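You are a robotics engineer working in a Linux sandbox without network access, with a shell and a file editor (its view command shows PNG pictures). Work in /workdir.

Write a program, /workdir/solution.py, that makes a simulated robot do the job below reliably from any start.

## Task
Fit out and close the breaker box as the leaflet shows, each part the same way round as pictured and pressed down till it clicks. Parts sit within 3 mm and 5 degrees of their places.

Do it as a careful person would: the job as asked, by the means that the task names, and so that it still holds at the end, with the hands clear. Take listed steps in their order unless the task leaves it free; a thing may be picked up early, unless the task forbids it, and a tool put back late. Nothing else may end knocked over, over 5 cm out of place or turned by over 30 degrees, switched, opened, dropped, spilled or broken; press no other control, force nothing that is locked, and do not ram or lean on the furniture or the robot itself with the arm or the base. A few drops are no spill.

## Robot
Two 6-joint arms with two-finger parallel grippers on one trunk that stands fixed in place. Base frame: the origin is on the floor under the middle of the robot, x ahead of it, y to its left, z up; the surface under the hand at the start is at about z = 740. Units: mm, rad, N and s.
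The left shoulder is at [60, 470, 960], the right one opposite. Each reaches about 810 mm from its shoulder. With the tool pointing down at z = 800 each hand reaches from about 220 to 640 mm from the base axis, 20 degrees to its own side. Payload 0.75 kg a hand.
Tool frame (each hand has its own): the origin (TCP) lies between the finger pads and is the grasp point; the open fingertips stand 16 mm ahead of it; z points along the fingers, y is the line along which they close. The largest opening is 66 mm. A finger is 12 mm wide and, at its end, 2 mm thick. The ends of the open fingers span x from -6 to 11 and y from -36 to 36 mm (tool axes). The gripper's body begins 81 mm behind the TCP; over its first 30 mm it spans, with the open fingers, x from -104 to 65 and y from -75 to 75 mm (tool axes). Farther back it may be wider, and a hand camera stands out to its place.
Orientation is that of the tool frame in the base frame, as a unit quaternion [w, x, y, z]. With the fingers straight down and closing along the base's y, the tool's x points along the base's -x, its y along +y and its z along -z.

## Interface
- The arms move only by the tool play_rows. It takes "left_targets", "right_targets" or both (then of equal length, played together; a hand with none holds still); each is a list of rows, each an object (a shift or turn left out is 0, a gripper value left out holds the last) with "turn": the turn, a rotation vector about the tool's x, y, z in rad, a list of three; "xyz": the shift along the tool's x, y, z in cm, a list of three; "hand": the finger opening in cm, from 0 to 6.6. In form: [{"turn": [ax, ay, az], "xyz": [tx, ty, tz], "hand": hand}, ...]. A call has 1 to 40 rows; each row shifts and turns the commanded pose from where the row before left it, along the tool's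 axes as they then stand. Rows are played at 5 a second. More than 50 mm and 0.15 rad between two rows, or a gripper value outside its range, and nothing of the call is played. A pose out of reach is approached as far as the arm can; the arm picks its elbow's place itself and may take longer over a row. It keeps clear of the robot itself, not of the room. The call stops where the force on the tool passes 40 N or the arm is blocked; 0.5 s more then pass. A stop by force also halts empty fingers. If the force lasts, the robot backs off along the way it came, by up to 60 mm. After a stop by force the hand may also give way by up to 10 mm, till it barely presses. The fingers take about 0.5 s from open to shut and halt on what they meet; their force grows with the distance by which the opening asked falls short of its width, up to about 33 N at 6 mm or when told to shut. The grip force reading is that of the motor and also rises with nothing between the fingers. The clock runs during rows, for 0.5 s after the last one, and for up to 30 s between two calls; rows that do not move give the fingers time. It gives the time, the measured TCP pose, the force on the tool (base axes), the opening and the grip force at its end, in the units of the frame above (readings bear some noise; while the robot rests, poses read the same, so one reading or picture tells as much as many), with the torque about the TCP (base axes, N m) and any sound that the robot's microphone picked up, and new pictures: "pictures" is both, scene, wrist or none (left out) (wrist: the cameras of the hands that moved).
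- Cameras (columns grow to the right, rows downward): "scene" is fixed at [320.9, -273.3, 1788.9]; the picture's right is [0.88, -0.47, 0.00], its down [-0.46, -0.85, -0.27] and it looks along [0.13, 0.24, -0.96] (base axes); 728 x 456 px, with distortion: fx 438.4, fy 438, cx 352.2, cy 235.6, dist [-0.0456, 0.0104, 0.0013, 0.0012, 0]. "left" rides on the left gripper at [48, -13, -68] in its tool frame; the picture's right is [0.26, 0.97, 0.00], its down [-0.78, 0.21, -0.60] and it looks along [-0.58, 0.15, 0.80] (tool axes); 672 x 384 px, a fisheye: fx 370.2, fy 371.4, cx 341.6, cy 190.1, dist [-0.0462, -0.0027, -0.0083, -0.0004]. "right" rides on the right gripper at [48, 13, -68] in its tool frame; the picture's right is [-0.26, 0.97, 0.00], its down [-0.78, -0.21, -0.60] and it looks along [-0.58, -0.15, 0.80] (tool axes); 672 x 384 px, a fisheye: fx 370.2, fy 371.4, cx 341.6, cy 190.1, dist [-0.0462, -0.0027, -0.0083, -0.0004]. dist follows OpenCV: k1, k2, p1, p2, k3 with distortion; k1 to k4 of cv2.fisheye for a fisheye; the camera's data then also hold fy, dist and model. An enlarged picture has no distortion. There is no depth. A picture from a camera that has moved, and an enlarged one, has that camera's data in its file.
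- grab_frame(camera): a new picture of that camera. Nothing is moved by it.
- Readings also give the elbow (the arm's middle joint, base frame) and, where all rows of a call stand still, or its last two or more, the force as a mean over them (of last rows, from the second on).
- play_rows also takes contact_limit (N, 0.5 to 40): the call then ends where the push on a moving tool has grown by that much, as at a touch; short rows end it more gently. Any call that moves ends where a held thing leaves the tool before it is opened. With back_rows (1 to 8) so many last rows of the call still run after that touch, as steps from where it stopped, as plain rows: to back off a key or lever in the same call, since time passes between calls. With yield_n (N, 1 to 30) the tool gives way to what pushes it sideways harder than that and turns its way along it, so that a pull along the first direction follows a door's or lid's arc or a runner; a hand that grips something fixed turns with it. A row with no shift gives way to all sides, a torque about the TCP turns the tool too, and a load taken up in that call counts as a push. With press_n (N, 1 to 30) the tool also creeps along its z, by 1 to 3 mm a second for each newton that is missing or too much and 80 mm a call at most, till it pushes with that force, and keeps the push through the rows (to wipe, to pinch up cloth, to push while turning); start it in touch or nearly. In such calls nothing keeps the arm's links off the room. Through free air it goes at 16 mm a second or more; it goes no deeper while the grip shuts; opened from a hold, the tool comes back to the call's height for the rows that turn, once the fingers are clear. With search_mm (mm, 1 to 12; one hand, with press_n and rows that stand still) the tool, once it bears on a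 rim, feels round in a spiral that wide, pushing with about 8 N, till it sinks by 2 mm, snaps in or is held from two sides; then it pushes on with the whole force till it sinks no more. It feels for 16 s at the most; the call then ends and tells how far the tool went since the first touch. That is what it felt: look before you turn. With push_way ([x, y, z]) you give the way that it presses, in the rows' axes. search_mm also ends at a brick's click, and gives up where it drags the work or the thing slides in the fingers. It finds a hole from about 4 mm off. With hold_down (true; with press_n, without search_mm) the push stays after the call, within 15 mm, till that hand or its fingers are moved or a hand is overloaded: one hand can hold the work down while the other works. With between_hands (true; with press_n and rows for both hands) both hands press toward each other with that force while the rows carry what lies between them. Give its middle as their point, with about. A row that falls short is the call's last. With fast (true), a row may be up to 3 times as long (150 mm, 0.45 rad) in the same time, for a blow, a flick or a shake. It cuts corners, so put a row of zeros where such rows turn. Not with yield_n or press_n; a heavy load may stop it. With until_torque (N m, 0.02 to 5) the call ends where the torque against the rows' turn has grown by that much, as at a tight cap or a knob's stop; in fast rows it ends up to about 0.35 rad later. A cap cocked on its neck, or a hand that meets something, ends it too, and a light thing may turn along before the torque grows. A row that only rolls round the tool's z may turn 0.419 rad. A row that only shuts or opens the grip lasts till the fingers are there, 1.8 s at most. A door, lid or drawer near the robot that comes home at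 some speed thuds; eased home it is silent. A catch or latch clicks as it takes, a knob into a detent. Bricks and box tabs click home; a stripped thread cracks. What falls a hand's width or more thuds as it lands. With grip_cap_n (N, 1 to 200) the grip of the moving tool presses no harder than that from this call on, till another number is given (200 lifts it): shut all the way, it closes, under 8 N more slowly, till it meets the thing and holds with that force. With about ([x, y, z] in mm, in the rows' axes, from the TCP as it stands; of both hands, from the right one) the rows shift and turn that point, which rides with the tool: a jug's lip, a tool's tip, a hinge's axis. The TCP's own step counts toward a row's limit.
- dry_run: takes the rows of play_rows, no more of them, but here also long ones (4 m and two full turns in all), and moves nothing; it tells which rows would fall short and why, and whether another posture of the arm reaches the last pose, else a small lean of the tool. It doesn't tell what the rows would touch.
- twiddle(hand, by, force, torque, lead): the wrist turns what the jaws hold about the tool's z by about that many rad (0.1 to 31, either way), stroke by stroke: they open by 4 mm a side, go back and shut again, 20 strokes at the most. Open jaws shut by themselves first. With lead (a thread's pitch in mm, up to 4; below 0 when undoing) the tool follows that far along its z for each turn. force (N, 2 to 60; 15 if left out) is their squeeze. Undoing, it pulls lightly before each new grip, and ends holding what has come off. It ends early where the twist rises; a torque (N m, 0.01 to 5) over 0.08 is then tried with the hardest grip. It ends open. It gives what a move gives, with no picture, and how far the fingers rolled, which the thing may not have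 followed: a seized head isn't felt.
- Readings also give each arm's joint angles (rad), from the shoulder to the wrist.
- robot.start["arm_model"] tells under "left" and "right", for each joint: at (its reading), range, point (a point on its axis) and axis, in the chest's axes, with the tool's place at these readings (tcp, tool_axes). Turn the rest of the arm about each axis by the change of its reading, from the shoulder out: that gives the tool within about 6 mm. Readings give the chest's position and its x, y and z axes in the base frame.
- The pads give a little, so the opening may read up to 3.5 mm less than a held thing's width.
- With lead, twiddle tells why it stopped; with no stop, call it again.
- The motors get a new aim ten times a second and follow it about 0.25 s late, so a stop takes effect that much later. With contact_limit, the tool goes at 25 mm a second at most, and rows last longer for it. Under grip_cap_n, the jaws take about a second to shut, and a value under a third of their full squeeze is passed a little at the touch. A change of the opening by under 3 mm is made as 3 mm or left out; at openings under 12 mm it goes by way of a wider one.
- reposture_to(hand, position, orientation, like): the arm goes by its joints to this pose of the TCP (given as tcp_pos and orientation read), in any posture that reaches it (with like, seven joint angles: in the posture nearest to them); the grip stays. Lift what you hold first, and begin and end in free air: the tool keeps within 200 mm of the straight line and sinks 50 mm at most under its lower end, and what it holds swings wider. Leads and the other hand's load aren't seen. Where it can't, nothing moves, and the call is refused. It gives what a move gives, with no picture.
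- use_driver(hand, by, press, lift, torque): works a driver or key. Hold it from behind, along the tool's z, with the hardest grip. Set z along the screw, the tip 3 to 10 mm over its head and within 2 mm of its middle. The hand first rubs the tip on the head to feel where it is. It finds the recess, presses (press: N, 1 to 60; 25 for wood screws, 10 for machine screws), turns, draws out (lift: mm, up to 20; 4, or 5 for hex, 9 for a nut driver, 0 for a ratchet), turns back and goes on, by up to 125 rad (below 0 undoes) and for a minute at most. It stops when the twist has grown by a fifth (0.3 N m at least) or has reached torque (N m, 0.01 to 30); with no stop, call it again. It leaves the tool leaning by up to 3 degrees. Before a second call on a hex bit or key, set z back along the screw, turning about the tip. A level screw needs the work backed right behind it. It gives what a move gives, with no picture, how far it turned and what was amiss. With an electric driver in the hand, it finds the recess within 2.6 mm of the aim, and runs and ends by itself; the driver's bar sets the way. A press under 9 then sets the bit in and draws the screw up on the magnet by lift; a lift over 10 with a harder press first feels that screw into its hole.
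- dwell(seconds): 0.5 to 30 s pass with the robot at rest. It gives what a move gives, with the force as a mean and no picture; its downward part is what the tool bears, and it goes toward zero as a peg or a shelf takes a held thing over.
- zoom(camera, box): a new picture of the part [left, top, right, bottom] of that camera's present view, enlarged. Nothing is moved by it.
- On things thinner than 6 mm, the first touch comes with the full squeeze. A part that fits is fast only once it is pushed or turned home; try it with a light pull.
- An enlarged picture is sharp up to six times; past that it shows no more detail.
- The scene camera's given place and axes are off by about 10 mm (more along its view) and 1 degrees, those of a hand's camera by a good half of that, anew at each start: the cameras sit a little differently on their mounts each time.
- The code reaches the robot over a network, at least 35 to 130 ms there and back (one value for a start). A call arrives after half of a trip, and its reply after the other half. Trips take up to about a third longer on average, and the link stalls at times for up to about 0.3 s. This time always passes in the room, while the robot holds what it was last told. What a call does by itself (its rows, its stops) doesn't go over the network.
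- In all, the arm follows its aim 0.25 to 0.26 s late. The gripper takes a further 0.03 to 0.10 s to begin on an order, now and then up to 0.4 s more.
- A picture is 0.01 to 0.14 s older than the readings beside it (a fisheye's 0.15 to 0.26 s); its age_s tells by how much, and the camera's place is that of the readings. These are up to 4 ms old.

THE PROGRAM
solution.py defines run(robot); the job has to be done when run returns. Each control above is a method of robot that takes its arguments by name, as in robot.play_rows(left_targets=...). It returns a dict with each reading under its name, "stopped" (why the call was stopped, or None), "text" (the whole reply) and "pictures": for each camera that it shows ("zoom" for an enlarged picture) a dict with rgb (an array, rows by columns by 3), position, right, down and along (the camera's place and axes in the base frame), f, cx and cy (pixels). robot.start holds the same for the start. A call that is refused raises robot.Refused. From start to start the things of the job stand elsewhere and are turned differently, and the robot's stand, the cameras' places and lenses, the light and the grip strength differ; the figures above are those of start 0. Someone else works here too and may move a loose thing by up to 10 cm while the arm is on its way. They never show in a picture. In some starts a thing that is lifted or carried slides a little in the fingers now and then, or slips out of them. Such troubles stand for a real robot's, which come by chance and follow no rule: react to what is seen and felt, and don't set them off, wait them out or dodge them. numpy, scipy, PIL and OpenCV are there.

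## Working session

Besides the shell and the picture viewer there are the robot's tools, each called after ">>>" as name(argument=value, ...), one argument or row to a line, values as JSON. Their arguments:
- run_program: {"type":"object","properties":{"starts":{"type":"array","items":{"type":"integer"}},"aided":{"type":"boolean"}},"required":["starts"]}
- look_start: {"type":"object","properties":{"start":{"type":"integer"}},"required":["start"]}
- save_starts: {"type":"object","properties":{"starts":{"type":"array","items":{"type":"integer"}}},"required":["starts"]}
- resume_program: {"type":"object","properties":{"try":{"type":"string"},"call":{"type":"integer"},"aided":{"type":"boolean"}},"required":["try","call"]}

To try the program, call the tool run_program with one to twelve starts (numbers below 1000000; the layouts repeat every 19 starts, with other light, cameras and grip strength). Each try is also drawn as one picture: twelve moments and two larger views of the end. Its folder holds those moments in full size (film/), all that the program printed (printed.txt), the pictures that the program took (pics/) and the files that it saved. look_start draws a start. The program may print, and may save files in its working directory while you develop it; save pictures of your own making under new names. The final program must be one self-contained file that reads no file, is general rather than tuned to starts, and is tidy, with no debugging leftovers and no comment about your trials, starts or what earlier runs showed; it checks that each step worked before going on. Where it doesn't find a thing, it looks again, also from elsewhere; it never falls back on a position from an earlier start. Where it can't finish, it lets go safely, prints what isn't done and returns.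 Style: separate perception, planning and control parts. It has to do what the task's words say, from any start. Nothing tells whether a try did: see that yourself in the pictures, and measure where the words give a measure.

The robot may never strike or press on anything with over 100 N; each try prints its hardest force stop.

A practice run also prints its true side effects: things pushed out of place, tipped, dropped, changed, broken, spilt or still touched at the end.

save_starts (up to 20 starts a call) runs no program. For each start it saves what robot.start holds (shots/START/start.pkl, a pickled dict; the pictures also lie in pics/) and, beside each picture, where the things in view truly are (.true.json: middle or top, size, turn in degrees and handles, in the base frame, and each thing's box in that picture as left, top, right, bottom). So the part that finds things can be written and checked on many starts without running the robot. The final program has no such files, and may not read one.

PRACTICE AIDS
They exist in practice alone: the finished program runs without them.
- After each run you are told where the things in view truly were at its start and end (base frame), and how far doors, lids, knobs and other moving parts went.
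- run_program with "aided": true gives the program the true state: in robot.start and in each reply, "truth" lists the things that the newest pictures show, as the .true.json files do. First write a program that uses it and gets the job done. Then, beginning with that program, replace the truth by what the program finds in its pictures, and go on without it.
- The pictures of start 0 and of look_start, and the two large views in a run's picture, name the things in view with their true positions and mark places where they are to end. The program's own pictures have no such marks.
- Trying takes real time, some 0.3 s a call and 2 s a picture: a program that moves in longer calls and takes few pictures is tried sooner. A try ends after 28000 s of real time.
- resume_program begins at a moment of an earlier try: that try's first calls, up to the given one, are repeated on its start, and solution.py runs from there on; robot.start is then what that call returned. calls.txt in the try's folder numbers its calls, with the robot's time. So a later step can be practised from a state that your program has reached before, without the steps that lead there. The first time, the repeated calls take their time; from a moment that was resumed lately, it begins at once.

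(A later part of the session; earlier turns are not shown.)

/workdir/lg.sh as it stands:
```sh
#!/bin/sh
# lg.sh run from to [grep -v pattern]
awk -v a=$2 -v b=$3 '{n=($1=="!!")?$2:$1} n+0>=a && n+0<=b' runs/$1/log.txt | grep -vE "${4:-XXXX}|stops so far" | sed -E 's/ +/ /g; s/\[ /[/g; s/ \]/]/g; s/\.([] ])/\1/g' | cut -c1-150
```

```bash
cd /workdir && cat src/i_skills.py
```

```text
# ======================================================================================
# Control: handling things
# ======================================================================================

class Hands:
    """The skills of the two arms, of which one works at a time while the other rests."""

    def __init__(self, scene):
        self.scene, self.arms = scene, scene.arms

    def look(self, arm, base_doubt=1):
        arm.send([arm.aim])
        view = glance(self.scene, arm, base_doubt)
        if arm.load:
            if arm.opening < 3:
                raise Setback(f'the {arm.load.shape.name} slipped out')
            refit_held(self.scene, arm.load, view)
            if arm.load.shape is BUSBAR:
                check_way_round(self.scene, arm.load, view)
            trace('  carrying', arm.load, view)
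        return view

    def travel(self, arm, goal, opening=None, lowest=30):
        up, down = Room(self.scene.relief()).route(arm, goal, arm.opening if opening is None else opening, lowest)
        if opening is not None and len(up) > 1:
            arm.swing(up[1:])
        arm.swing((up[1:] if opening is None else []) + down[:1] + down, opening)
        with contextlib.suppress(arm.robot.Refused):
            arm.sync()
        trace('travel', arm.name, arm.miss(goal, TIP), 'reach', arm.model.solve(goal)[1])

    def rest(self, working=None):
        for arm in self.arms:
            if arm is not working and not arm.at_rest:
                self.travel(arm, arm.model.forward(arm.home), lowest=150)

    def hover(self, arm, tool, opening=None, least=0):
        """Brings the hand to a safe height over a pose, and returns that height."""
        self.rest(arm)
        height = max(least, Room(self.scene.relief()).headroom(tool, arm.opening if opening is None else opening, arm.load))
        goal = within_reach(arm, shifted(tool, height * Z), LONGEST_REACH + 4)
        shift, turn = apart(arm.tool, goal)
        if shift < 20 and turn < 12 * DEG:
            arm.glide(goal, opening=opening)
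        else:
            self.travel(arm, goal, opening, 150 if arm.at_rest else 30)
        return height

    def look_round(self, arm, sights):
        """Views from the hand's camera; a sight is the fingertips' place, bearing, lean and roll, as for the left arm."""
        self.rest(arm)
        for point, bearing, lean, roll in sights:
            tool = leaning_tool(np.multiply(point, (1, arm.side, 1)), bearing * arm.side, lean, roll * arm.side)
            arm.swing([arm.joints_for(within_reach(arm, tool, 570))])
            yield self.look(arm)

    def calibrate(self, arm):
        """Shows the board to the hand's camera from several sides."""
        sights = [((-20, 60, 190), -30, 0, 0), ((0, 20, 130), -45, 25, 60), ((0, 60, 120), -45, 20, -70),
                  ((-40, 250, 150), 0, 0, 0), ((-40, 120, 170), -20, 15, 30), ((0, 150, 150), -30, 25, -30)]
        if not any(len(arm.model.sightings) >= 4 for _ in self.look_round(arm, 2 * sights)):
            raise Setback(f"the {arm.name} hand's camera does not find the board")

    def search_for(self, shape):
        """Looks over the table with the hands' cameras for a part that the scene camera does not show."""
        sights = [((x, y, 210), 0, 0, 0) for x, y in ((80, 340), (80, 170), (60, 20), (-130, 60), (-130, 300))]
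        self.scene.discover_best(view for arm in self.arms for view in self.look_round(arm, sights))
        if self.scene.missing(shape):  # It is nowhere else, so the places in doubt get another chance.
            self.scene.phantoms = []

    def close_on(self, arm, tool, width):
        """Goes down to a grasp from above it and shuts the fingers."""
        arm.settle(shifted(tool, arm.miss(tool, TIP)[2] * Z), TIP, (1.5, 1.5, 5), 5)
        arm.glide(shifted(tool, 7 * Z), 5)
        arm.lower(tool, TIP, 0)
        if arm.miss(tool, TIP)[2] < 5:
            arm.settle(tool, TIP, (1.3, 1.3, 1.5), 5)
        trace('at grasp', arm.miss(tool, TIP), arm.force)
        if np.linalg.norm(arm.miss(tool, TIP)) > 4.5:
            raise Setback('the fingers were held up')
        opening, reached = arm.opening, arm.tool
        arm.grip(0)
        trace('gripped', width, arm.opening, arm.miss(tool, TIP))
        if not -3.5 < arm.opening - width < 2:
            failure = Empty if arm.opening < 1 else Setback
            arm.grip(opening)
            raise failure('the fingers did not take hold as planned')
        return reached

    def approach(self, part, transfer):
        """Goes to a lying part and looks at it from there.  Returns the hold to take it with."""
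        scene, hold = self.scene, transfer.take(part.world)
        for _ in range(4):
            if np.isinf(hold.cost):
                break
            arm, tool = hold.arm, part.world @ hold.grasp
            self.hover(arm, tool, transfer.room.opening(tool, hold.width), 30)
            view = self.look(arm)
            hands = [frame for a in self.arms for frame in a.fingers + a.links]
            if not (part.close_up and scene.relocate(part, [view, View(part.close_up, scene.camera, hands)])
                    or scene.relocate(part, [view])):
                trace('  absent', part, view)
                scene.dismiss(part)
                raise Setback(f'the {part.shape.name} is not where it was')
            part.local = part.shape.nearest(part.local, tool @ inv(hold.grasp))
            if part.shape is BUSBAR:
                check_way_round(scene, part, view)
            hold = transfer.take(part.world, hold)
            trace('  lying', part, view, hold.arm.name, hold.width, hold.cost)
            shift, turn = apart(tool, part.world @ hold.grasp)
            if hold.arm is arm and shift < 15 and turn < 25 * DEG and np.isfinite(hold.cost):
                return hold
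        part.missed.append(hold.grasp)
        raise Setback(f'there is no hold on the {part.shape.name}')

    def pick(self, part, transfer):
        """Lifts a part.  Returns the hold as it has turned out."""
        arm, grasp, width, cost = self.approach(part, transfer)
        tool = part.world @ grasp
        opening = transfer.room.opening(tool, width)
        if abs(opening - arm.opening) > 3 or apart(arm.tool, tool)[1] > 4 * DEG:
            self.hover(arm, tool, opening)
        part.missed.append(grasp)
        try:
            reached = self.close_on(arm, tool, width)
        except Empty:
            self.scene.dismiss(part)
            raise
        slack = difference(tool @ pose(TIP), reached @ pose(TIP)) * (1, 0, 1, 0, 1, 0)
        part.parent, part.local = arm.hand, pose(TIP) @ inv(nudged(grasp @ pose(TIP), slack))
        arm.load, part.close_up, part.gripped, part.missed = part, None, part.local, []
        self.lift(arm, part)
        before = part.local  # DEV
        self.look(arm)
        trace('  shift in hand', difference(inv(before) @ pose(TIP), inv(part.local) @ pose(TIP)) / np.r_[1, 1, 1, DEG, DEG, DEG])
        shift, turn = apart(grasp @ pose(TIP), inv(part.local) @ pose(TIP))
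        return Hold(arm, grasp if shift < 3 and turn < 5 * DEG else inv(part.local), width, cost)

    def lift(self, arm, part):
        """Raises what the fingers have taken; a part that proves fast in the base is left there."""
        start = arm.tool
        seats = [pose(place) for shape, place in LEAFLET if shape is part.shape
                 and np.linalg.norm(apply(self.scene.base.local, place + shape.middle) - part.middle) < 6]
        for height in (15, 30) if seats else (30,):
            arm.glide(shifted(start, height * Z), 6)
            trace('  lifted', height, arm.miss(start, TIP))
            if seats and arm.miss(start, TIP)[2] < height - (5 if part.shape.radius < 40 else 9):
                arm.glide(start, 4)
                part.parent, part.local, part.fast = self.scene.base, seats[0], True
                self.let_go(arm, part)
                raise Setback(f'the {part.shape.name} is fast in its seat')

    def let_go(self, arm, part):
        """Opens the fingers round a part and lifts them clear."""
        arm.grip(Room(self.scene.relief(part)).opening(arm.tool, arm.opening + 1))
        if part.parent is arm.hand:
            part.attach(None)
        arm.load = None
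        try:
            self.withdraw(arm)
        except Stopped:  # The robot may take the parting for a slip.
            self.withdraw(arm)

    def withdraw(self, arm):
        height = Room(self.scene.relief()).headroom(arm.tool, arm.opening, arm.load)
        arm.glide(within_reach(arm, shifted(arm.tool, height * Z), LONGEST_REACH + 4), 8)

    def give_up(self, arm):
        """Lowers any load onto what is beneath it, lets go and takes the hand clear."""
        if arm.load:
            drop = Room(self.scene.relief()).gap_below(arm.tool, arm.opening, arm.load)
            with contextlib.suppress(Stopped):
                arm.glide(shifted(arm.tool, -max(drop, 0) * Z), 4)
            arm.load.attach(None)
        arm.load = None
        arm.grip(arm.opening + 12)
        self.withdraw(arm)

    def put_away(self, arm):
        """Puts down what a hand still holds, opens it and takes it clear."""
        part = arm.load
        if part and arm.opening < 3:
            self.scene.parts.remove(part)
            part = arm.load = None
        arm.relax()
        if not part:
            arm.grip(max(arm.opening + 4, 14))
        self.withdraw(arm)
        if part:
            self.look(arm)
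            hold = Hold(arm, inv(part.local), arm.opening + 1, 0)
            self.set_down(arm, Room(self.scene.relief()).nearest_place(part, hold))

    def line_up(self, arm, place, offset, within):
        """Holds the load at an offset from a place (a frame), as seen by the hand's camera."""
        for _ in range(3):
            goal = shifted(place.world, offset) @ inv(arm.load.local)
            arm.settle(goal, arm.load.local[:3, 3], np.maximum(within, (2, 2, 3)), 4)
            self.look(arm)
            before, goal = goal, shifted(place.world, offset) @ inv(arm.load.local)
            shift, turn = apart(before, goal)
            if shift < 3 or turn > 60 * DEG:
                break
        if turn > 60 * DEG or not np.isfinite(posture_costs(arm, place.world @ inv(arm.load.local), 0.3)):
            raise Setback(f'the {arm.load.shape.name} has turned in the fingers')
        arm.settle(goal, arm.load.local[:3, 3], within, 8)
        trace('lined up', arm.miss(goal, arm.load.local[:3, 3]))

    def set_down(self, arm, place):
        part = arm.load
        height = self.hover(arm, place @ inv(part.local))
        self.line_up(arm, Frame(place), height * Z, (0.6, 0.6, 3) if part.shape is BUSBAR else (2, 2, 4))
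        goal, point = place @ inv(part.local), apply(part.local, part.shape.middle)
        if part.shape is BUSBAR:
            arm.work_in(goal, point)
        else:
            arm.lower(goal, point, 1.5)
        arm.relax()
        self.let_go(arm, part)
        part.local = shifted(place, (part.middle - apply(place, part.shape.middle)) * (1, 1, 0))

    def seems_seated(self, arm, seat):
        self.look(arm)
        middle = pose(arm.load.shape.middle)
        error = difference(seat.world @ middle, arm.load.world @ middle)
        trace('  seated?', error / np.r_[1, 1, 1, DEG, DEG, DEG])
        return (abs(error) < (1.3, 1.8, 3, 6 * DEG, 4 * DEG, 4 * DEG)).all()

    def check_base(self, arm):
        """Looks where the base is, which slides easily when a part rubs on it."""
        self.scene.find_base()
        self.look(arm, 2)

    def push_in(self, arm, seat, gap, in_row, clicks):
        """Lowers the load a gap off a seat, slides it up to that and presses.  Returns whether it went in."""
        part = arm.load
        goal, point = seat.world @ inv(part.local), part.local[:3, 3]
        circled = arm.work_in(shifted(goal, gap), point)
        if arm.miss(goal, point)[2] > 4:
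            return False
        if arm.clicks == clicks and in_row and (circled or gap.any()):
            if circled:  # A part stays where it clicks, and the busbar needs a row without gaps.
                self.check_base(arm)
                goal, point = seat.world @ inv(part.local), part.local[:3, 3]
                trace('  re-aimed', arm.miss(goal, point), rotvec(goal @ inv(arm.tool)) / DEG)
            arm.slide(goal, point)
        arm.press(goal, point, FIRST_PUSHES.get(part.shape, 30) + 4 * min(part.refusals, 2), clicks)
        if arm.clicks <= clicks and arm.miss(goal, point)[2] < -arm.DEEPEST:
            raise Setback(f'the {part.shape.name} gave way in the fingers')
        return True

    def insert(self, arm, seat):
        """Presses the load into its seat (a frame in the base) and lets go.  Returns False, still holding it, if it cannot."""
        part, shape, clicks, pops = arm.load, arm.load.shape, arm.clicks, len(arm.pops)
        lead = np.array(LEAD_INS.get(shape, MODULE_LEAD_IN))
        aside = lead * (1, 1, 0)
        height = self.hover(arm, shifted(seat.world, aside) @ inv(part.local))
        if height > lead[2] + 10 and aside.any() or height > lead[2] + 20:
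            self.line_up(arm, seat, aside + height * Z, (1.5, 1.5, 5))
        biases = PLATE_BIASES if shape is PLATE else ROW_BIASES if aside.any() else BIASES
        # Nothing guides the first plate down: it is lowered a little off its neighbour and then slid up to it.
        gap = -2 * Y * (shape is PLATE and all(p.shape is not PLATE for p in self.scene.fitted()))
        for bias in np.roll(biases, -part.tries, 0):
            part.tries += 1
            arm.glide(shifted(seat.world, lead + 3 * Z) @ inv(part.local), 8)
            self.line_up(arm, seat, lead[2] * Z + 0.25 * aside + bias + gap / 2, (0.8, 0.8, 2.5))
            went_in = self.push_in(arm, Frame(shifted(seat.local, bias), seat.parent), gap, aside.any(), clicks)
            refused = arm.clicks == clicks and len(arm.pops) == pops
            part.refusals += went_in and refused
            stubborn = part.refusals > 2 and shape is not PLATE
            if arm.clicks > clicks or went_in and (not refused or shape is COVER or stubborn and self.seems_seated(arm, seat)):
                part.parent, part.local = seat.parent, seat.local
                self.let_go(arm, part)
                return True
            arm.relax()
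            arm.glide(shifted(arm.tool, (lead[2] + 3 - (part.world - seat.world)[2, 3]) * Z), 5)
            self.check_base(arm)
            if went_in and shape is ENTRY or shape is PLATE:  # A plate may have rolled in the fingers unseen.
                break
        return False

    def press_home(self, part, spot):
        """Presses on a spot of a seated part with the fingertips, where they can get at it."""
        arm, tool, _, cost = plan_touch(self.scene, apply(part.world, spot))
        if np.isfinite(cost):
            height, clicks = self.hover(arm, tool, 0), arm.clicks
            self.look(arm)
            arm.settle(shifted(tool, height * Z), TIP, (1, 1, 4), 6)
            arm.lower(tool, TIP, 7)
            arm.press(tool, TIP, 33, clicks)
            self.withdraw(arm)

    def nudge(self, transfer):
        """Pushes a part a little way with the fingertips, to where it is easier to take."""
        arm, tool, stroke = plan_nudge(self.scene, transfer)
        height = self.hover(arm, tool, 0)
        self.look(arm)
        arm.settle(shifted(tool, height * Z), TIP, (2, 2, 5), 4)
        arm.glide(shifted(tool, 7 * Z), 5)
        arm.lower(tool, TIP, 0)
        arm.glide(shifted(tool, stroke), 3)
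        arm.glide(shifted(tool, stroke - 8 * unit(stroke)), 4)
        self.withdraw(arm)

    def drag_base(self, station):
        """Takes the base by its front and slides it to a station; the front is raised over the nest's rim."""
        scene, base = self.scene, self.scene.base
        handle = next((p for p in scene.parts if p.shape is COVER and p.parent is base), base)
        arm, grasp, width, cost = plan_base_hold(scene, handle, station)
        if np.isinf(cost):
            raise Setback('there is no hold on the base')
        self.hover(arm, handle.world @ grasp, width + 14, 40)
        self.look(arm)
        self.close_on(arm, handle.world @ grasp, width)
        grasp = inv(base.local) @ handle.world @ grasp
        grasp = shifted(grasp, arm.miss(base.local @ grasp, TIP) * (0, 1, 1))
        outward = base.local[0, 3] - station[0, 3]
        goal = shifted(station, -X if 1.5 < outward < 10 else 1.5 * X)
        way = [tipped(base.local, 7), tipped(goal, 7)] if outward > 10 else [tipped(goal, 5 if outward < -10 else 2)]
        try:
            arm.haul(np.array(way + [goal]) @ grasp)
        finally:
            base.local = shifted(station, arm.miss(station @ grasp, TIP) * X)
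        arm.relax()
        arm.grip(width + 12)
        arm.glide(within_reach(arm, shifted(arm.tool, 60 * Z)), 8)
        view = self.look(arm, 3)
        trace('  dragged', base, view)
```

```bash
cd /workdir && cat src/j_job.py src/h_arm.py
```

```text
# ======================================================================================
# The job
# ======================================================================================

class Job:
    """Works through the leaflet, and picks up the thread again after a setback."""

    ATTEMPTS = 12

    def __init__(self, robot):
        self.robot, self.scene = robot, Scene(robot)
        self.hands = Hands(self.scene)
        self.open_lines = dict.fromkeys(LEAFLET)  # each with the station at which it is to be done
        self.handled, self.tried = set(), set()
        self.troubles = (Setback, robot.Refused, ValueError, IndexError, cv2.error)  # the last three: a useless picture

    def prepare(self):
        scene, arms = self.scene, [Arm(self.robot, name) for name in ('left', 'right')]
        for arm in arms:
            arm.stand_aside()
        if not any(scene.find_board() > 0.2 for _ in range(3)):
            raise Setback('the board is not to be seen')
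        for arm in arms:
            arm.anchor(scene.robot_pose)
        scene.arms += arms
        scene.survey()
        for arm in arms:
            self.persist(self.hands.calibrate, arm)
        self.open_lines = plan_stations(scene)

    def carry(self, transfer, hold=None):
        """Takes a part, by way of other places if need be, till a hand holds it fit for a goal."""
        part = transfer.part
        self.handled.add(part)
        if not hold and (np.isinf(transfer.cost) or len(part.missed) > 2):
            try:
                self.hands.nudge(transfer)
            finally:
                self.scene.dismiss(part)
            raise Setback(f'the {part.shape.name} had to be pushed free')
        for _ in range(6):
            hold = hold or self.hands.pick(part, transfer)
            place, final = transfer.put(hold)
            trace('put', final, place[:3, 3], place[2, :3])
            if final:
                return hold.arm, place
            self.hands.set_down(hold.arm, place)
            hold = None
        raise Setback(f'the {part.shape.name} cannot be turned the right way')

    def move_base(self, station):
        scene = self.scene
        for _ in range(3):
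            scene.find_base()
            shift, turn = apart(scene.base.local, station)
            if shift < 2.5 and turn < 0.9 * DEG if station is STATIONS[0] else shift < 9 and turn < 4 * DEG:
                return
            for _ in scene.loose():
                if not (transfer := plan_clearing(scene, station, self.open_lines)):
                    break
                self.hands.set_down(*self.carry(transfer))
            self.hands.drag_base(station)
        raise Setback('the base does not go where it should')

    def get_ready(self, line):
        """Checks what lies where and brings the base within reach.  Returns the transfer for the line."""
        scene, shape = self.scene, line[0]
        if scene.strays(scene.overview()) or not scene.loose(shape):
            self.take_stock()
        if not scene.loose(shape) or scene.missing(shape) and shape in self.tried:
            self.hands.search_for(shape)
        if not scene.loose(shape):
            raise Setback(f'no {shape.name} is to be seen')
        self.move_base(self.open_lines[line])
        transfer = plan_fitting(scene, line, scene.base.local)
        if np.isinf(transfer.cost) and (station := plan_other_station(scene, line)) is not None:
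            self.open_lines[line] = station
            self.move_base(station)
            transfer = plan_fitting(scene, line, scene.base.local)
        return transfer

    def fit(self, transfer, place):
        part, shape, hold = transfer.part, transfer.shape, None
        self.tried.add(shape)
        if abs(part.local[2, 2]) < 0.7 and not part.refusals:
            part.local = min(part.local @ shape.twins, key=lambda placed: transfer.take(placed).cost)
        for _ in range(2):
            arm, goal = self.carry(transfer, hold)
            refusals = part.refusals
            if self.hands.insert(arm, Frame(shape.nearest(pose(place), goal), self.scene.base)):
                return
            if shape is not ENTRY or part.refusals == refusals:
                break
            # A cable entry looks the same upside down, and only the missing click gives that away.
            part.local = part.gripped = part.local @ shape.twins[1]
            hold = Hold(arm, inv(part.local), arm.opening + 1, 0)
        part.missed.append(inv(part.local))
        raise Setback(f'the {shape.name} does not go home')

    def secure(self, part):
        """Presses on a part, and on any that has popped out, till all have clicked."""
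        arms, fitted = self.scene.arms, self.scene.fitted()
        pops = [at for arm in arms for at in arm.pops]
        suspects = [part] + sorted(fitted if pops else [], key=lambda p: np.linalg.norm(pops - p.middle, axis=1).min())[:4]
        touches = [(p, spot) for p in suspects + [part] * bool(pops) for spot in PRESS_SPOTS.get(p.shape, MODULE_SPOTS)]
        while sum(arm.clicks for arm in arms) < len(fitted):
            if touches:
                self.hands.press_home(*touches.pop(0))
            elif part.fast:
                arms[0].clicks += 1
            else:
                part.attach(None)
                part.local = min(part.local @ part.shape.twins, key=lambda placed: placed[2, 2])
                self.handled.add(part)
                raise Setback(f'the {part.shape.name} does not click')
        for arm in arms:
            arm.pops = []

    def do_line(self, line):
        place = line[1]
        while not self.scene.part_in(place):
            self.fit(self.get_ready(line), place)
        self.secure(self.scene.part_in(place))

    def free_hands(self):
        for arm in self.scene.arms:
            for _ in range(2):
                with contextlib.suppress(*self.troubles):
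                    if not arm.at_rest:
                        self.hands.put_away(arm)
                    break
            else:
                trace('SETBACK giving up the load')
                self.hands.give_up(arm)

    def take_stock(self, afresh=False):
        self.free_hands()
        self.hands.rest()
        if afresh:
            self.scene.parts = [self.scene.base] + self.scene.fitted()
        self.scene.survey(self.handled)
        self.handled = set()

    def persist(self, step, *arguments):
        for attempt in range(self.ATTEMPTS):
            try:
                if attempt:
                    self.take_stock(afresh=attempt % 4 == 0)
                return step(*arguments)
            except self.troubles as setback:
                print('Setback:', setback)
                trace('SETBACK', setback, '' if isinstance(setback, Setback) else 'CRASH ' + traceback.format_exc())
        raise Setback('too many setbacks')

    def work(self):
        for line in list(self.open_lines):
            trace('=====', self, line[0].name)
            self.persist(self.do_line, line)
            del self.open_lines[line]

    def finish(self):
        """Puts the base back into its nest, sees that the cover has stayed on, and takes the hands clear."""
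        self.move_base(STATIONS[0])
        if not self.open_lines and (cover := self.scene.part_in(dict(LEAFLET)[COVER])):
            self.secure(cover)
        self.hands.rest()

    def tidy_up(self):
        """Ends the job, done or not.  Returns whether the base is in its nest and the hands are clear."""
        trace('=====', self, 'nest')
        try:
            if self.open_lines:
                self.persist(self.free_hands)
            self.persist(self.finish)
            return True
        except Setback:
            with contextlib.suppress(*self.troubles):
                self.free_hands()
                self.hands.rest()
            return False


def run(robot):
    cv2.setNumThreads(1)
    job = Job(robot)
    try:
        job.prepare()
        job.work()
    except job.troubles as setback:
        print(f'Giving up: {setback}.')
    tidy = not job.scene.arms or job.tidy_up()
    undone = [f'fitting the {shape.name}' for shape, place in LEAFLET
              if (shape, place) in job.open_lines or not job.scene.part_in(place)] + ['tidying up'] * (not tidy)
    print('Not done: ' + ', '.join(undone) if undone else 'The breaker box is fitted out and closed.')

# ======================================================================================
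# Control: one arm
# ======================================================================================

class Setback(Exception):
    """A step did not go as planned."""


class Stopped(Setback):
    """A move was cut short."""


class Empty(Setback):
    """The fingers shut on nothing."""


class Arm:
    """Moves an arm by its joints, allowing for their friction and give."""

    GIVE = np.array([4.0, 3.0, 4.0, 20.0, 15.0, 30.0]) / 1000  # rad per N m
    FRICTION = np.array([[-2.4, -4, -7.3, -1, -3.5, -2], [2.2, 2.8, 6.5, 3.5, 2.5, 2.5]]) / 1000
    SAG = np.array([[0, -66, -29, -150, -80, 0], [0, -16, -30, -150, -70, 0]]) / 1000  # rad per m of lever
    JITTER = np.array([0.6, 2, 3.5, 1.5, 1.5, 4]) / 1000
    DEEPEST = 12  # how far a press can take the tool beyond its goal without anything giving way

    def __init__(self, robot, name):
        start = robot.start
        self.robot, self.name = robot, name
        self.side = 1 if name == 'left' else -1
        self.chain = Chain(start['arm_model'][name])
        w, x, y, z = start[name + '_orientation']
        tool = pose(start[name + '_tcp_pos'], Rotation.from_quat([x, y, z, w]).as_matrix())
        self.shoulder = pose(start['chest position'] + self.chain.shoulder)
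        self.model = Calibration(self.chain, self.shoulder, inv(tool) @ camera_pose(start['pictures'][name]))
        self.hand = Frame(pose())
        self.camera = Camera(self.model.mount, self.hand)
        self.fingers = [Frame(pose(), self.hand, finger_solids(side)) for side in (-1, 1)]
        self.links = [Frame(pose(), self.hand, gripper_solids())] + [
            Frame(pose(), None, [box(50, 50, (-60, 340), OTHER, traced=False)]) for _ in range(2)]
        self.learnt_lag, self.trim = np.zeros((2, 2, 6))
        self.correction = (np.zeros(6), np.zeros(6))
        self.clicks, self.pops, self.load = 0, [], None
        self.read(start)
        self.aim = self.home = self.q

    def stand_aside(self):
        """Takes the arm out of the scene camera's way, to the place where it rests from then on."""
        self.home = plan_rest(self, self.robot.start['pictures']['scene']['position'])
        self.swing([self.home])
        self.sync()

    def anchor(self, robot_pose):
        self.model = Calibration(self.chain, robot_pose @ self.shoulder, self.model.mount)
        self.place_frames()

    @property
    def tool(self):
        return self.hand.local

    @property
    def at_rest(self):
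        return abs(self.q - self.home).max() < 0.1

    def local_error(self, q):
        """What the last picture showed beyond the calibration; it fades as the arm moves on."""
        where, step = self.correction
        return step * np.exp(-((q - where) ** 2).sum() / 0.2 ** 2)

    def place_frames(self):
        self.hand.local = nudged(self.model.forward(self.q), self.local_error(self.q))
        self.camera.local = self.model.mount
        for side, finger in zip((-1, 1), self.fingers):
            finger.local = pose(Y * side * self.opening / 2)
        _, points, axes = self.model.frames(self.q)
        for link, start, end in zip(self.links[1:], points[1:], points[2:]):
            along = unit(end - start)
            link.local = pose(start, np.c_[np.cross(axes[1], along), axes[1], along])

    def read(self, reply):
        self.q = np.array(reply[self.name + '_joint angles'])[Chain.USED]
        self.opening = reply[self.name + '_gripper_width']
        self.force = np.array(reply.get(self.name + '_mean force', reply[self.name + '_contact_force']))
        self.place_frames()

    def heed(self, reply):
        """Takes in the reply to a move; the parts that click home are counted, less those that pop out again."""
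        self.read(reply)
        sounds = str(reply.get('heard'))
        self.clicks += sounds.count('snap') - sounds.count('pop')
        self.pops += [apply(self.tool, TIP)] * sounds.count('pop')
        if reply['stopped'] or 'now the measured' in reply['text']:
            self.aim = self.q
            raise Stopped(f"the {self.name} arm was stopped: {reply['stopped']}")

    def joints_for(self, tool):
        q = self.model.solve(tool)[0]
        return self.model.solve(nudged(tool, -self.local_error(q)))[0]

    def jacobian(self, q, point):
        """Motion of a point of the tool (mm) and turn of the tool, for each joint's turn."""
        tool, points, axes = self.model.frames(q)
        return np.c_[np.cross(axes, apply(tool, point) - points), axes].T

    def lags(self, q):
        """How far the aim leads each joint that turns back (first row) or forth (second row)."""
        tool, points, axes = self.chain.frames(q)
        levers = np.cross(points[3] + 60 * tool[:3, 2] - points, axes)[:, 2] / 1000
        return self.FRICTION + self.SAG * levers + self.learnt_lag + self.trim

    def sync(self):
        """Tells the robot the aim outright, since a sum of many rows drifts."""
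        tool = self.shoulder @ self.chain.frames(self.aim)[0]
        orientation = np.roll(Rotation.from_matrix(tool[:3, :3]).as_quat(), 1)
        self.heed(self.robot.reposture_to(hand=self.name, position=tool[:3, 3].tolist(), orientation=orientation.tolist(),
                                          like=np.insert(self.aim, 2, 0).tolist()))

    def send(self, aims, opening=None, still=0):
        """Plays a list of joint aims, one to a row where they lie near enough together."""
        rows, last = [], self.chain.frames(self.aim)[0]
        for aim in aims:
            tool = self.chain.frames(aim)[0]
            shift, turn = apart(last, tool)
            count = int(max(shift / 48, turn / 0.145)) + 1
            way = [between(last, tool, i / count) for i in range(count + 1)]
            rows += [{'xyz': list(step[:3] / 10), 'turn': list(step[3:])} for step in map(difference, way, way[1:])]
            self.aim, last = aim, tool
        rows += [{'xyz': [0, 0, 0]} for _ in range(still)]
        if opening is not None:
            rows[0]['hand'] = float(np.clip(opening, 0, 66)) / 10
        for first in range(0, len(rows), 40):
            self.heed(self.robot.play_rows(**{self.name + '_targets': rows[first:first + 40]}))

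    def follow(self, path, opening=None, still=0, push=None):
        """Leads the joints through the path and tells which way each went last.

        A joint that is to stand still is aimed well within its friction.  push adds a force: (vector, point of the tool).
        """
        aims, last, heading = [], self.q, np.zeros(6)
        low, high = self.lags(self.q)
        margin = np.minimum((high - low) / 2, 0.009)
        idle = np.clip(self.aim - self.q, low + margin, high - margin)
        for q in path:
            moves = abs(q - last) > 0.0008
            heading, last = np.where(moves, np.sign(q - last), heading), np.where(moves, q, last)
            aims.append(q + np.select([heading < 0, heading > 0], list(self.lags(q)), idle))
            if push is not None:
                aims[-1] += self.GIVE * (push[0] @ self.jacobian(q, push[1])[:3]) / 1000
        self.send(aims, opening, still)
        return np.array([heading < 0, heading > 0])

    def follow_freely(self, path, opening=None, still=0):
        """Follows a path in free air, and learns from where the joints come to rest."""
        before, way = self.q, np.array([[-1], [1]])
        went = self.follow(path, opening, still)
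        excess, moved = np.clip(self.aim - self.q - self.lags(self.q), -0.006, 0.006), abs(self.q - before) > 0.002
        self.learnt_lag += 0.08 * went * moved * (excess + self.trim)
        self.trim = np.clip(np.where(moved, 0.3 * (self.trim + went * excess),
                                     self.trim + 0.7 * went * way * np.maximum(way * excess, 0)), -0.009, 0.009)

    def swing(self, waypoints, opening=None, pace=35):
        """Travels through joint waypoints in free air, easing in and out; pace is in mm a row."""
        path = []
        for a, b in zip([self.q] + list(waypoints), waypoints):
            count = int(max(abs(b - a) * [700, 700, 450, 300, 300, 280]) / pace * 1.3) + 1
            path += [a + (b - a) * (1 - np.cos(np.pi * (i + 1) / count)) / 2 for i in range(count)]
        self.trim *= 0
        self.follow(path, opening, still=1)

    def line(self, goal, pace):
        shift, turn = apart(self.tool, goal)
        count = int(max(shift, 200 * turn) / pace) + 1
        return [self.joints_for(between(self.tool, goal, (i + 1) / count)) for i in range(count)]

    def glide(self, goal, pace=10, opening=None):
        self.trim *= 0
        self.follow(self.line(goal, pace), opening)

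    def step_to(self, goal, point, within=(0.8, 0.8, 1.5)):
        """Joint angles that bring a point of the tool near its goal; a joint turns only if that is worth its jitter."""
        scale = np.r_[within, [0.018 * min(within)] * 3]
        error = np.r_[-self.miss(goal, point), rotvec(goal @ inv(self.tool))] / scale
        used = np.array(list(itertools.product((0, 1), repeat=6)))[:, None]
        slopes = used * self.jacobian(self.q, point) / scale[:, None]
        across = slopes.transpose(0, 2, 1)
        steps = np.linalg.solve(across @ slopes + np.eye(6) / 0.04 ** 2, across @ error[:, None])
        costs = (((slopes @ steps)[..., 0] - error) ** 2).sum(1) + ((slopes * self.JITTER) ** 2).sum((1, 2))
        return self.q + steps[costs.argmin(), :, 0]

    def miss(self, goal, point):
        return apply(self.tool, point) - apply(goal, point)

    def settle(self, goal, point, within=(0.8, 0.8, 1.5), tries=12):
        """Corrects in free air till the point of the tool is where the goal has it."""
        for _ in range(tries):
            if (abs(self.miss(goal, point)) < within).all() and apart(self.tool, goal)[1] < 2 * DEG:
                break
            self.follow_freely([self.step_to(goal, point, np.minimum(within, (1, 1, 2)))])

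    def lower(self, goal, point, beyond):
        """Goes down to a pose and a little beyond, in short steps, till something holds the tool up."""
        start = self.miss(goal, point)[2]
        for height in np.linspace(start, -beyond, int(max(start + beyond, 0) / 3) + 2)[1:]:
            if self.miss(goal, point)[2] > height + 1:
                self.follow([self.step_to(shifted(goal, height * Z), point)])
            trace('  lower', height, self.miss(goal, point), self.force)
            if self.miss(goal, point)[2] > height + 4.5:
                break

    def work_in(self, goal, point):
        """Lowers the load into a seat, circling under a light push where it catches.  Returns whether it had to circle."""
        self.lower(goal, point, 2)
        circled = False
        for radius, force in ((0, 6), (1.5, 6), (2.5, 7), (3.5, 8), (1.5, 10), (3, 11)):
            height = self.miss(goal, point)[2]
            if height < (3.2 if radius else 2):
                break
            offsets = [radius * rot(Z * a)[0] for a in np.arange(9 if radius else 0) * np.pi / 4] + [0 * X]
            self.follow([self.joints_for(shifted(goal, o + (height - 1) * Z)) for o in offsets], push=(-force * Z, point))
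            trace('  wiggle', radius, self.miss(goal, point), self.force, self.opening)
            if 4 < self.miss(goal, point)[2] < height - 2:
                self.lower(goal, point, 2)
            circled = radius > 0
        return circled

    def slide(self, goal, point):
        """Moves a load that rests on something sideways till it is over its goal."""
        for _ in range(3):
            self.follow([self.step_to(shifted(goal, self.miss(goal, point)[2] * Z), point, (0.8, 0.5, 1))])
            trace('  slide', self.miss(goal, point), self.force)
            if abs(self.miss(goal, point)[1]) < 0.8:
                break

    def press(self, goal, point, hardest, clicks):
        """Presses down harder and harder till the count of clicks has passed the given one, or something gives way."""
        for force in np.linspace(10, hardest, round((hardest - 10) / 4) + 1):
            if self.clicks > clicks or self.miss(goal, point)[2] < -self.DEEPEST:
                break
            q = self.step_to(shifted(goal, self.miss(goal, point)[2] * Z), point)
            q[1] = max(q[1], self.q[1]) + 0.002
            try:
                self.follow([q], push=(-force * Z, point), still=1)
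            except Stopped:
                break
            trace('  press', force, self.miss(goal, point), self.force, self.opening)
        self.relax()

    def haul(self, goals):
        """Drags what the fingers hold through some poses, pushing as hard as that takes."""
        push = np.zeros(3)
        for goal in goals:
            for _ in range(6):
                try:
                    self.follow(self.line(goal, 2.5), push=(push, TIP))
                except Stopped:
                    push = np.zeros(3)
                trace('  haul', push, self.miss(goal, TIP), self.force, self.opening)
                if np.linalg.norm(self.miss(goal, TIP)) < 2:
                    break
                push = np.clip(push - np.clip(0.6 * self.miss(goal, TIP), -4, 4), -15, 15)

    def relax(self):
        self.send([self.q + self.lags(self.q).mean(0)])

    def grip(self, opening):
        self.send([self.aim], opening, still=3)
```

```bash
cd /workdir && sed -n 969,1147p runs/053_start226/log.txt | cut -c1-190
```

```text
1118 travel right [-0.   0.6  0.7] reach 432.97
1120 glance right 0.35 162 [-0.  -0.  -0.2] base [-46.5  -0.4   5.9] [0.3 3.4 0.9]
1120   fit [1. 1.] [0.9 1. ] [0.9 1. ] [1. 1.] 0.47
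1120   lying <blankin [ -94. -188.   10.] t89/90 err [-0.4 -0.   0.6]> v1120 right 50.00 3.00
1122   lower 4.69 [-1.  -0.8  2.8] [-4.5 -5.   3.9]
1122   lower 2.35 [-1.  -0.8  2.8] [-4.5 -5.   3.9]
1123   lower 0.00 [-1.4 -0.4 -1.2] [-5.5 -5.7  5.2]
1124 at grasp [-1.  -0.2 -0.9] [-3.3 -6.8  1.9]
1125 gripped 50.00 49.00 [-0.8 -0.1 -0.7]
1126   lifted 30 [-0.6  1.3 29.6]
1128 glance right 0.34 129 [ 0.4 -0.2  0.2] base [-46.6  -0.3   5.9] [0.3 3.4 0.9]
1128   held 0.55 0.62 0.06 | 0.11 0.95 10.14
1128   carrying <blankin [ -95. -187.   39.] t90/90 err [ 0.4 -0.   0.5]> v1128
1128   shift in hand [-0.1 -0.  -0.   0.2  0.5 -0.3]
1128 put True [-41.1 -90.8  71.2] [ 0.1 -0.   1. ]
1131 travel right [-0.2  0.2 -0.6] reach 531.79
1133 glance right 0.49 1157 [ 0.2 -0.1 -0.6] base [-46.6  -0.6   5.9] [0.3 3.4 0.8]
1133   held 0.47 0.25 0.57 | 0.44 4.41 1.64
1133   carrying <blankin [-41. -94. 100.] t4/3 err [-0.2 -0.5 -0.2] dy0> v1133
1133 lined up [-0.2  0.5 -1.6]
1137 glance right 0.45 1006 [ 0.3 -0.2 -0.2] base [-46.5  -0.8   6. ] [0.2 3.4 0.8]
1137   held 0.49 0.29 0.59 | 0.41 3.13 1.56
1137   carrying <blankin [-41. -92.  83.] t3/3 err [ 0.4 -0.1 -1.4] dy-0> v1137
1137 lined up [-0.1  0.  -0.8]
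1138   lower 2.84 [ 0.5 -0.4  4.8] [-1.3 -1.2  1.2]
1139   lower 0.42 [-0.2 -0.3  1.2] [-5.6 -3.7  3.5]
1140   lower -2.00 [-0.5  0.  -0.6] [-14.3  -8.2   6.1]
1141   press 10.00 [-0.2  0.3 -0.4] [ 1.8  0.1 12. ] 49.00
1142   press 14.00 [-0.2  0.  -0.6] [ 1.2  1.4 15.1] 49.00
1143   press 18.00 [-0.2  0.  -0.6] [-6.5 -3.2 20.7] 49.00
   !! 1144 ['heard: snap'] None
1144   press 22.00 [-0.4  0.1 -1.6] [ 0.3  0.5 23.1] 49.00
1147 ===== t=1673 real=1895 cpu=103 mem=268 nest
1148   base? 0.57 0.53 [-0.3  0.4 -0. ] <base [-46.  -0.  25.] t3/3 err [0.4 0.5 0.8] dy-0> v1148
1151 travel right [-0.  -1.   1.6] reach 372.62
1154 travel left [-1.  -1.1  1.1] reach 469.53
1156 glance left 0.43 1016 [ 0.  -0.5  0.7] base [-47.2  -0.4   6. ] [0.2 3.4 0.8]
1159   lower 4.79 [-0.5 -0.5  3.8] [-3.8  2.6  3.2]
1160   lower 2.40 [ 0.5 -0.3  3.6] [0.9 0.5 0.6]
1161   lower 0.00 [ 0.9 -0.9  1.3] [0.5 0.  3.5]
1161 at grasp [ 0.9 -0.9  1.3] [0.5 0.  3.5]
1162 gripped 8.00 7.30 [ 0.3 -1.4  0.7]
1164   haul [0. 0. 0.] [-9.9 -1.2  0.3] [-26.3  15.5   7.6] 7.30
1165   haul [ 4.   0.7 -0.2] [-4.8 -1.6  0.3] [-22.8  10.9   5.5] 7.30
1166   haul [ 6.9  1.7 -0.4] [-4.1 -1.7  0.8] [-26.2  13.1   5.1] 7.30
1167   haul [ 9.3  2.7 -0.9] [-3.4 -1.2 -3.5] [-28.1  12.7   2.1] 7.30
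1168   haul [11.4  3.5  1.3] [-3.1 -1.9 -3. ] [-17.6   8.8   2.7] 7.30
1169   haul [13.2  4.6  3. ] [-2.6 -1.6 -3.2] [-26.7  12.8   2.7] 7.30
1170   haul [14.8  5.6  4.9] [ 5.3 -3.8  2.3] [ 14.5 -10.2 -10.3] 7.30
1171   haul [11.5  7.8  3.5] [ 5.  -3.1  2.1] [ 11.3 -12.9 -11.3] 7.30
1172   haul [8.5 9.7 2.3] [ 3.9 -2.7  2. ] [-15.1   0.7   0. ] 7.30
1173   haul [ 6.2 11.3  1.1] [ 3.3 -2.   0.7] [-11.3  -0.2   0.4] 7.30
1174   haul [ 4.3 12.5  0.6] [ 3.9 -1.4  1.7] [  8.  -11.1   2.7] 7.30
1175   haul [ 1.9 13.3 -0.4] [ 3.9 -1.2  1.9] [  9.2 -13.8   2.9] 7.30
1180 glance left 0.38 928 [-0.2  0.1  0.2] base [60.5 -0.  -0.1] [0.1 0.2 0. ]
1180   dragged <base [61. -0. 19.] t0> v1180
1181   base? 0.49 0.46 [ 0.3 -0.7  0. ] <base [61. -1. 19.] t0> v1181
1183 travel left [-0.1  0.1 -0. ] reach 532.77
1185 glance left 0.35 955 [0.1 0.3 0.2] base [60.3 -0.4 -0.1] [ 0.1  0.2 -0. ]
1187   lower 5.54 [-0.  -0.2  5.3] [-5.8  2.4  2.9]
1188   lower 2.77 [0.1 1.3 3.9] [-11.8   5.4   2.6]
1189   lower 0.00 [ 2.6 -0.9  3.1] [1.7 0.6 3.6]
1190 at grasp [0.2 0.6 0.2] [-9.3  3.9  1.4]
1191 gripped 8.00 7.60 [-0.6 -0.1 -0. ]
1192   haul [0. 0. 0.] [ 5.1  0.3 -0.6] [ 25.7 -14.1 -12.6] 7.60
1193   haul [-3.1 -0.2  0.4] [ 3.6 -0.1 -1.3] [ 29.1 -16.  -14.6] 7.60
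1194   haul [-5.2 -0.1  1.2] [ 3.7  1.1 -1.1] [ 22.9 -13.1 -12.8] 7.60
1195   haul [-7.4 -0.8  1.8] [ 1.   1.6 -1.5] [ 14.4  -7.3 -12.2] 7.60
1196   haul [-8.  -1.8  2.7] [ 1.   1.6 -1.5] [ 24.5 -12.2 -13.7] 7.60
1197   haul [-8.6 -2.8  3.7] [-0.1  1.5 -1.4] [ 18.7  -9.7 -13.8] 7.60
1198   haul [-8.5 -3.7  4.5] [1.5 1.5 0.8] [ 28.2 -10.3 -13.1] 7.60
1199   haul [-9.4 -4.6  4. ] [1.1 1.8 0.3] [ 29.5 -12.2 -14.1] 7.60
1200   haul [-10.1  -5.7   3.9] [1.1 1.8 0.3] [ 28.9 -11.3 -14.6] 7.60
1201   haul [-10.7  -6.7   3.7] [1.1 1.6 0.5] [ 30.  -11.8 -14.4] 7.60
1206 glance left 0.52 784 [-1.7  0.1 -0.2] base [54.4  0.7  0.1] [0.  0.2 0. ]
1206   dragged <base [54.  1. 19.] t0> v1206
1207   base? 0.51 0.48 [2.2 0.5 0. ] <base [57.  1. 19.] t0> v1207
1210 travel left [-0.8 -0.2  1.9] reach 376.92
END {'play_rows': array([ 904. , 1652.8]), 'reposture_to': array([81. , 55.7]), 'zoom': array([225. , 160.9])}
```

```bash
cd /workdir && ./lg.sh 053_start226 969 1118 . | cut -c1-170
```

```text
(no output)
```

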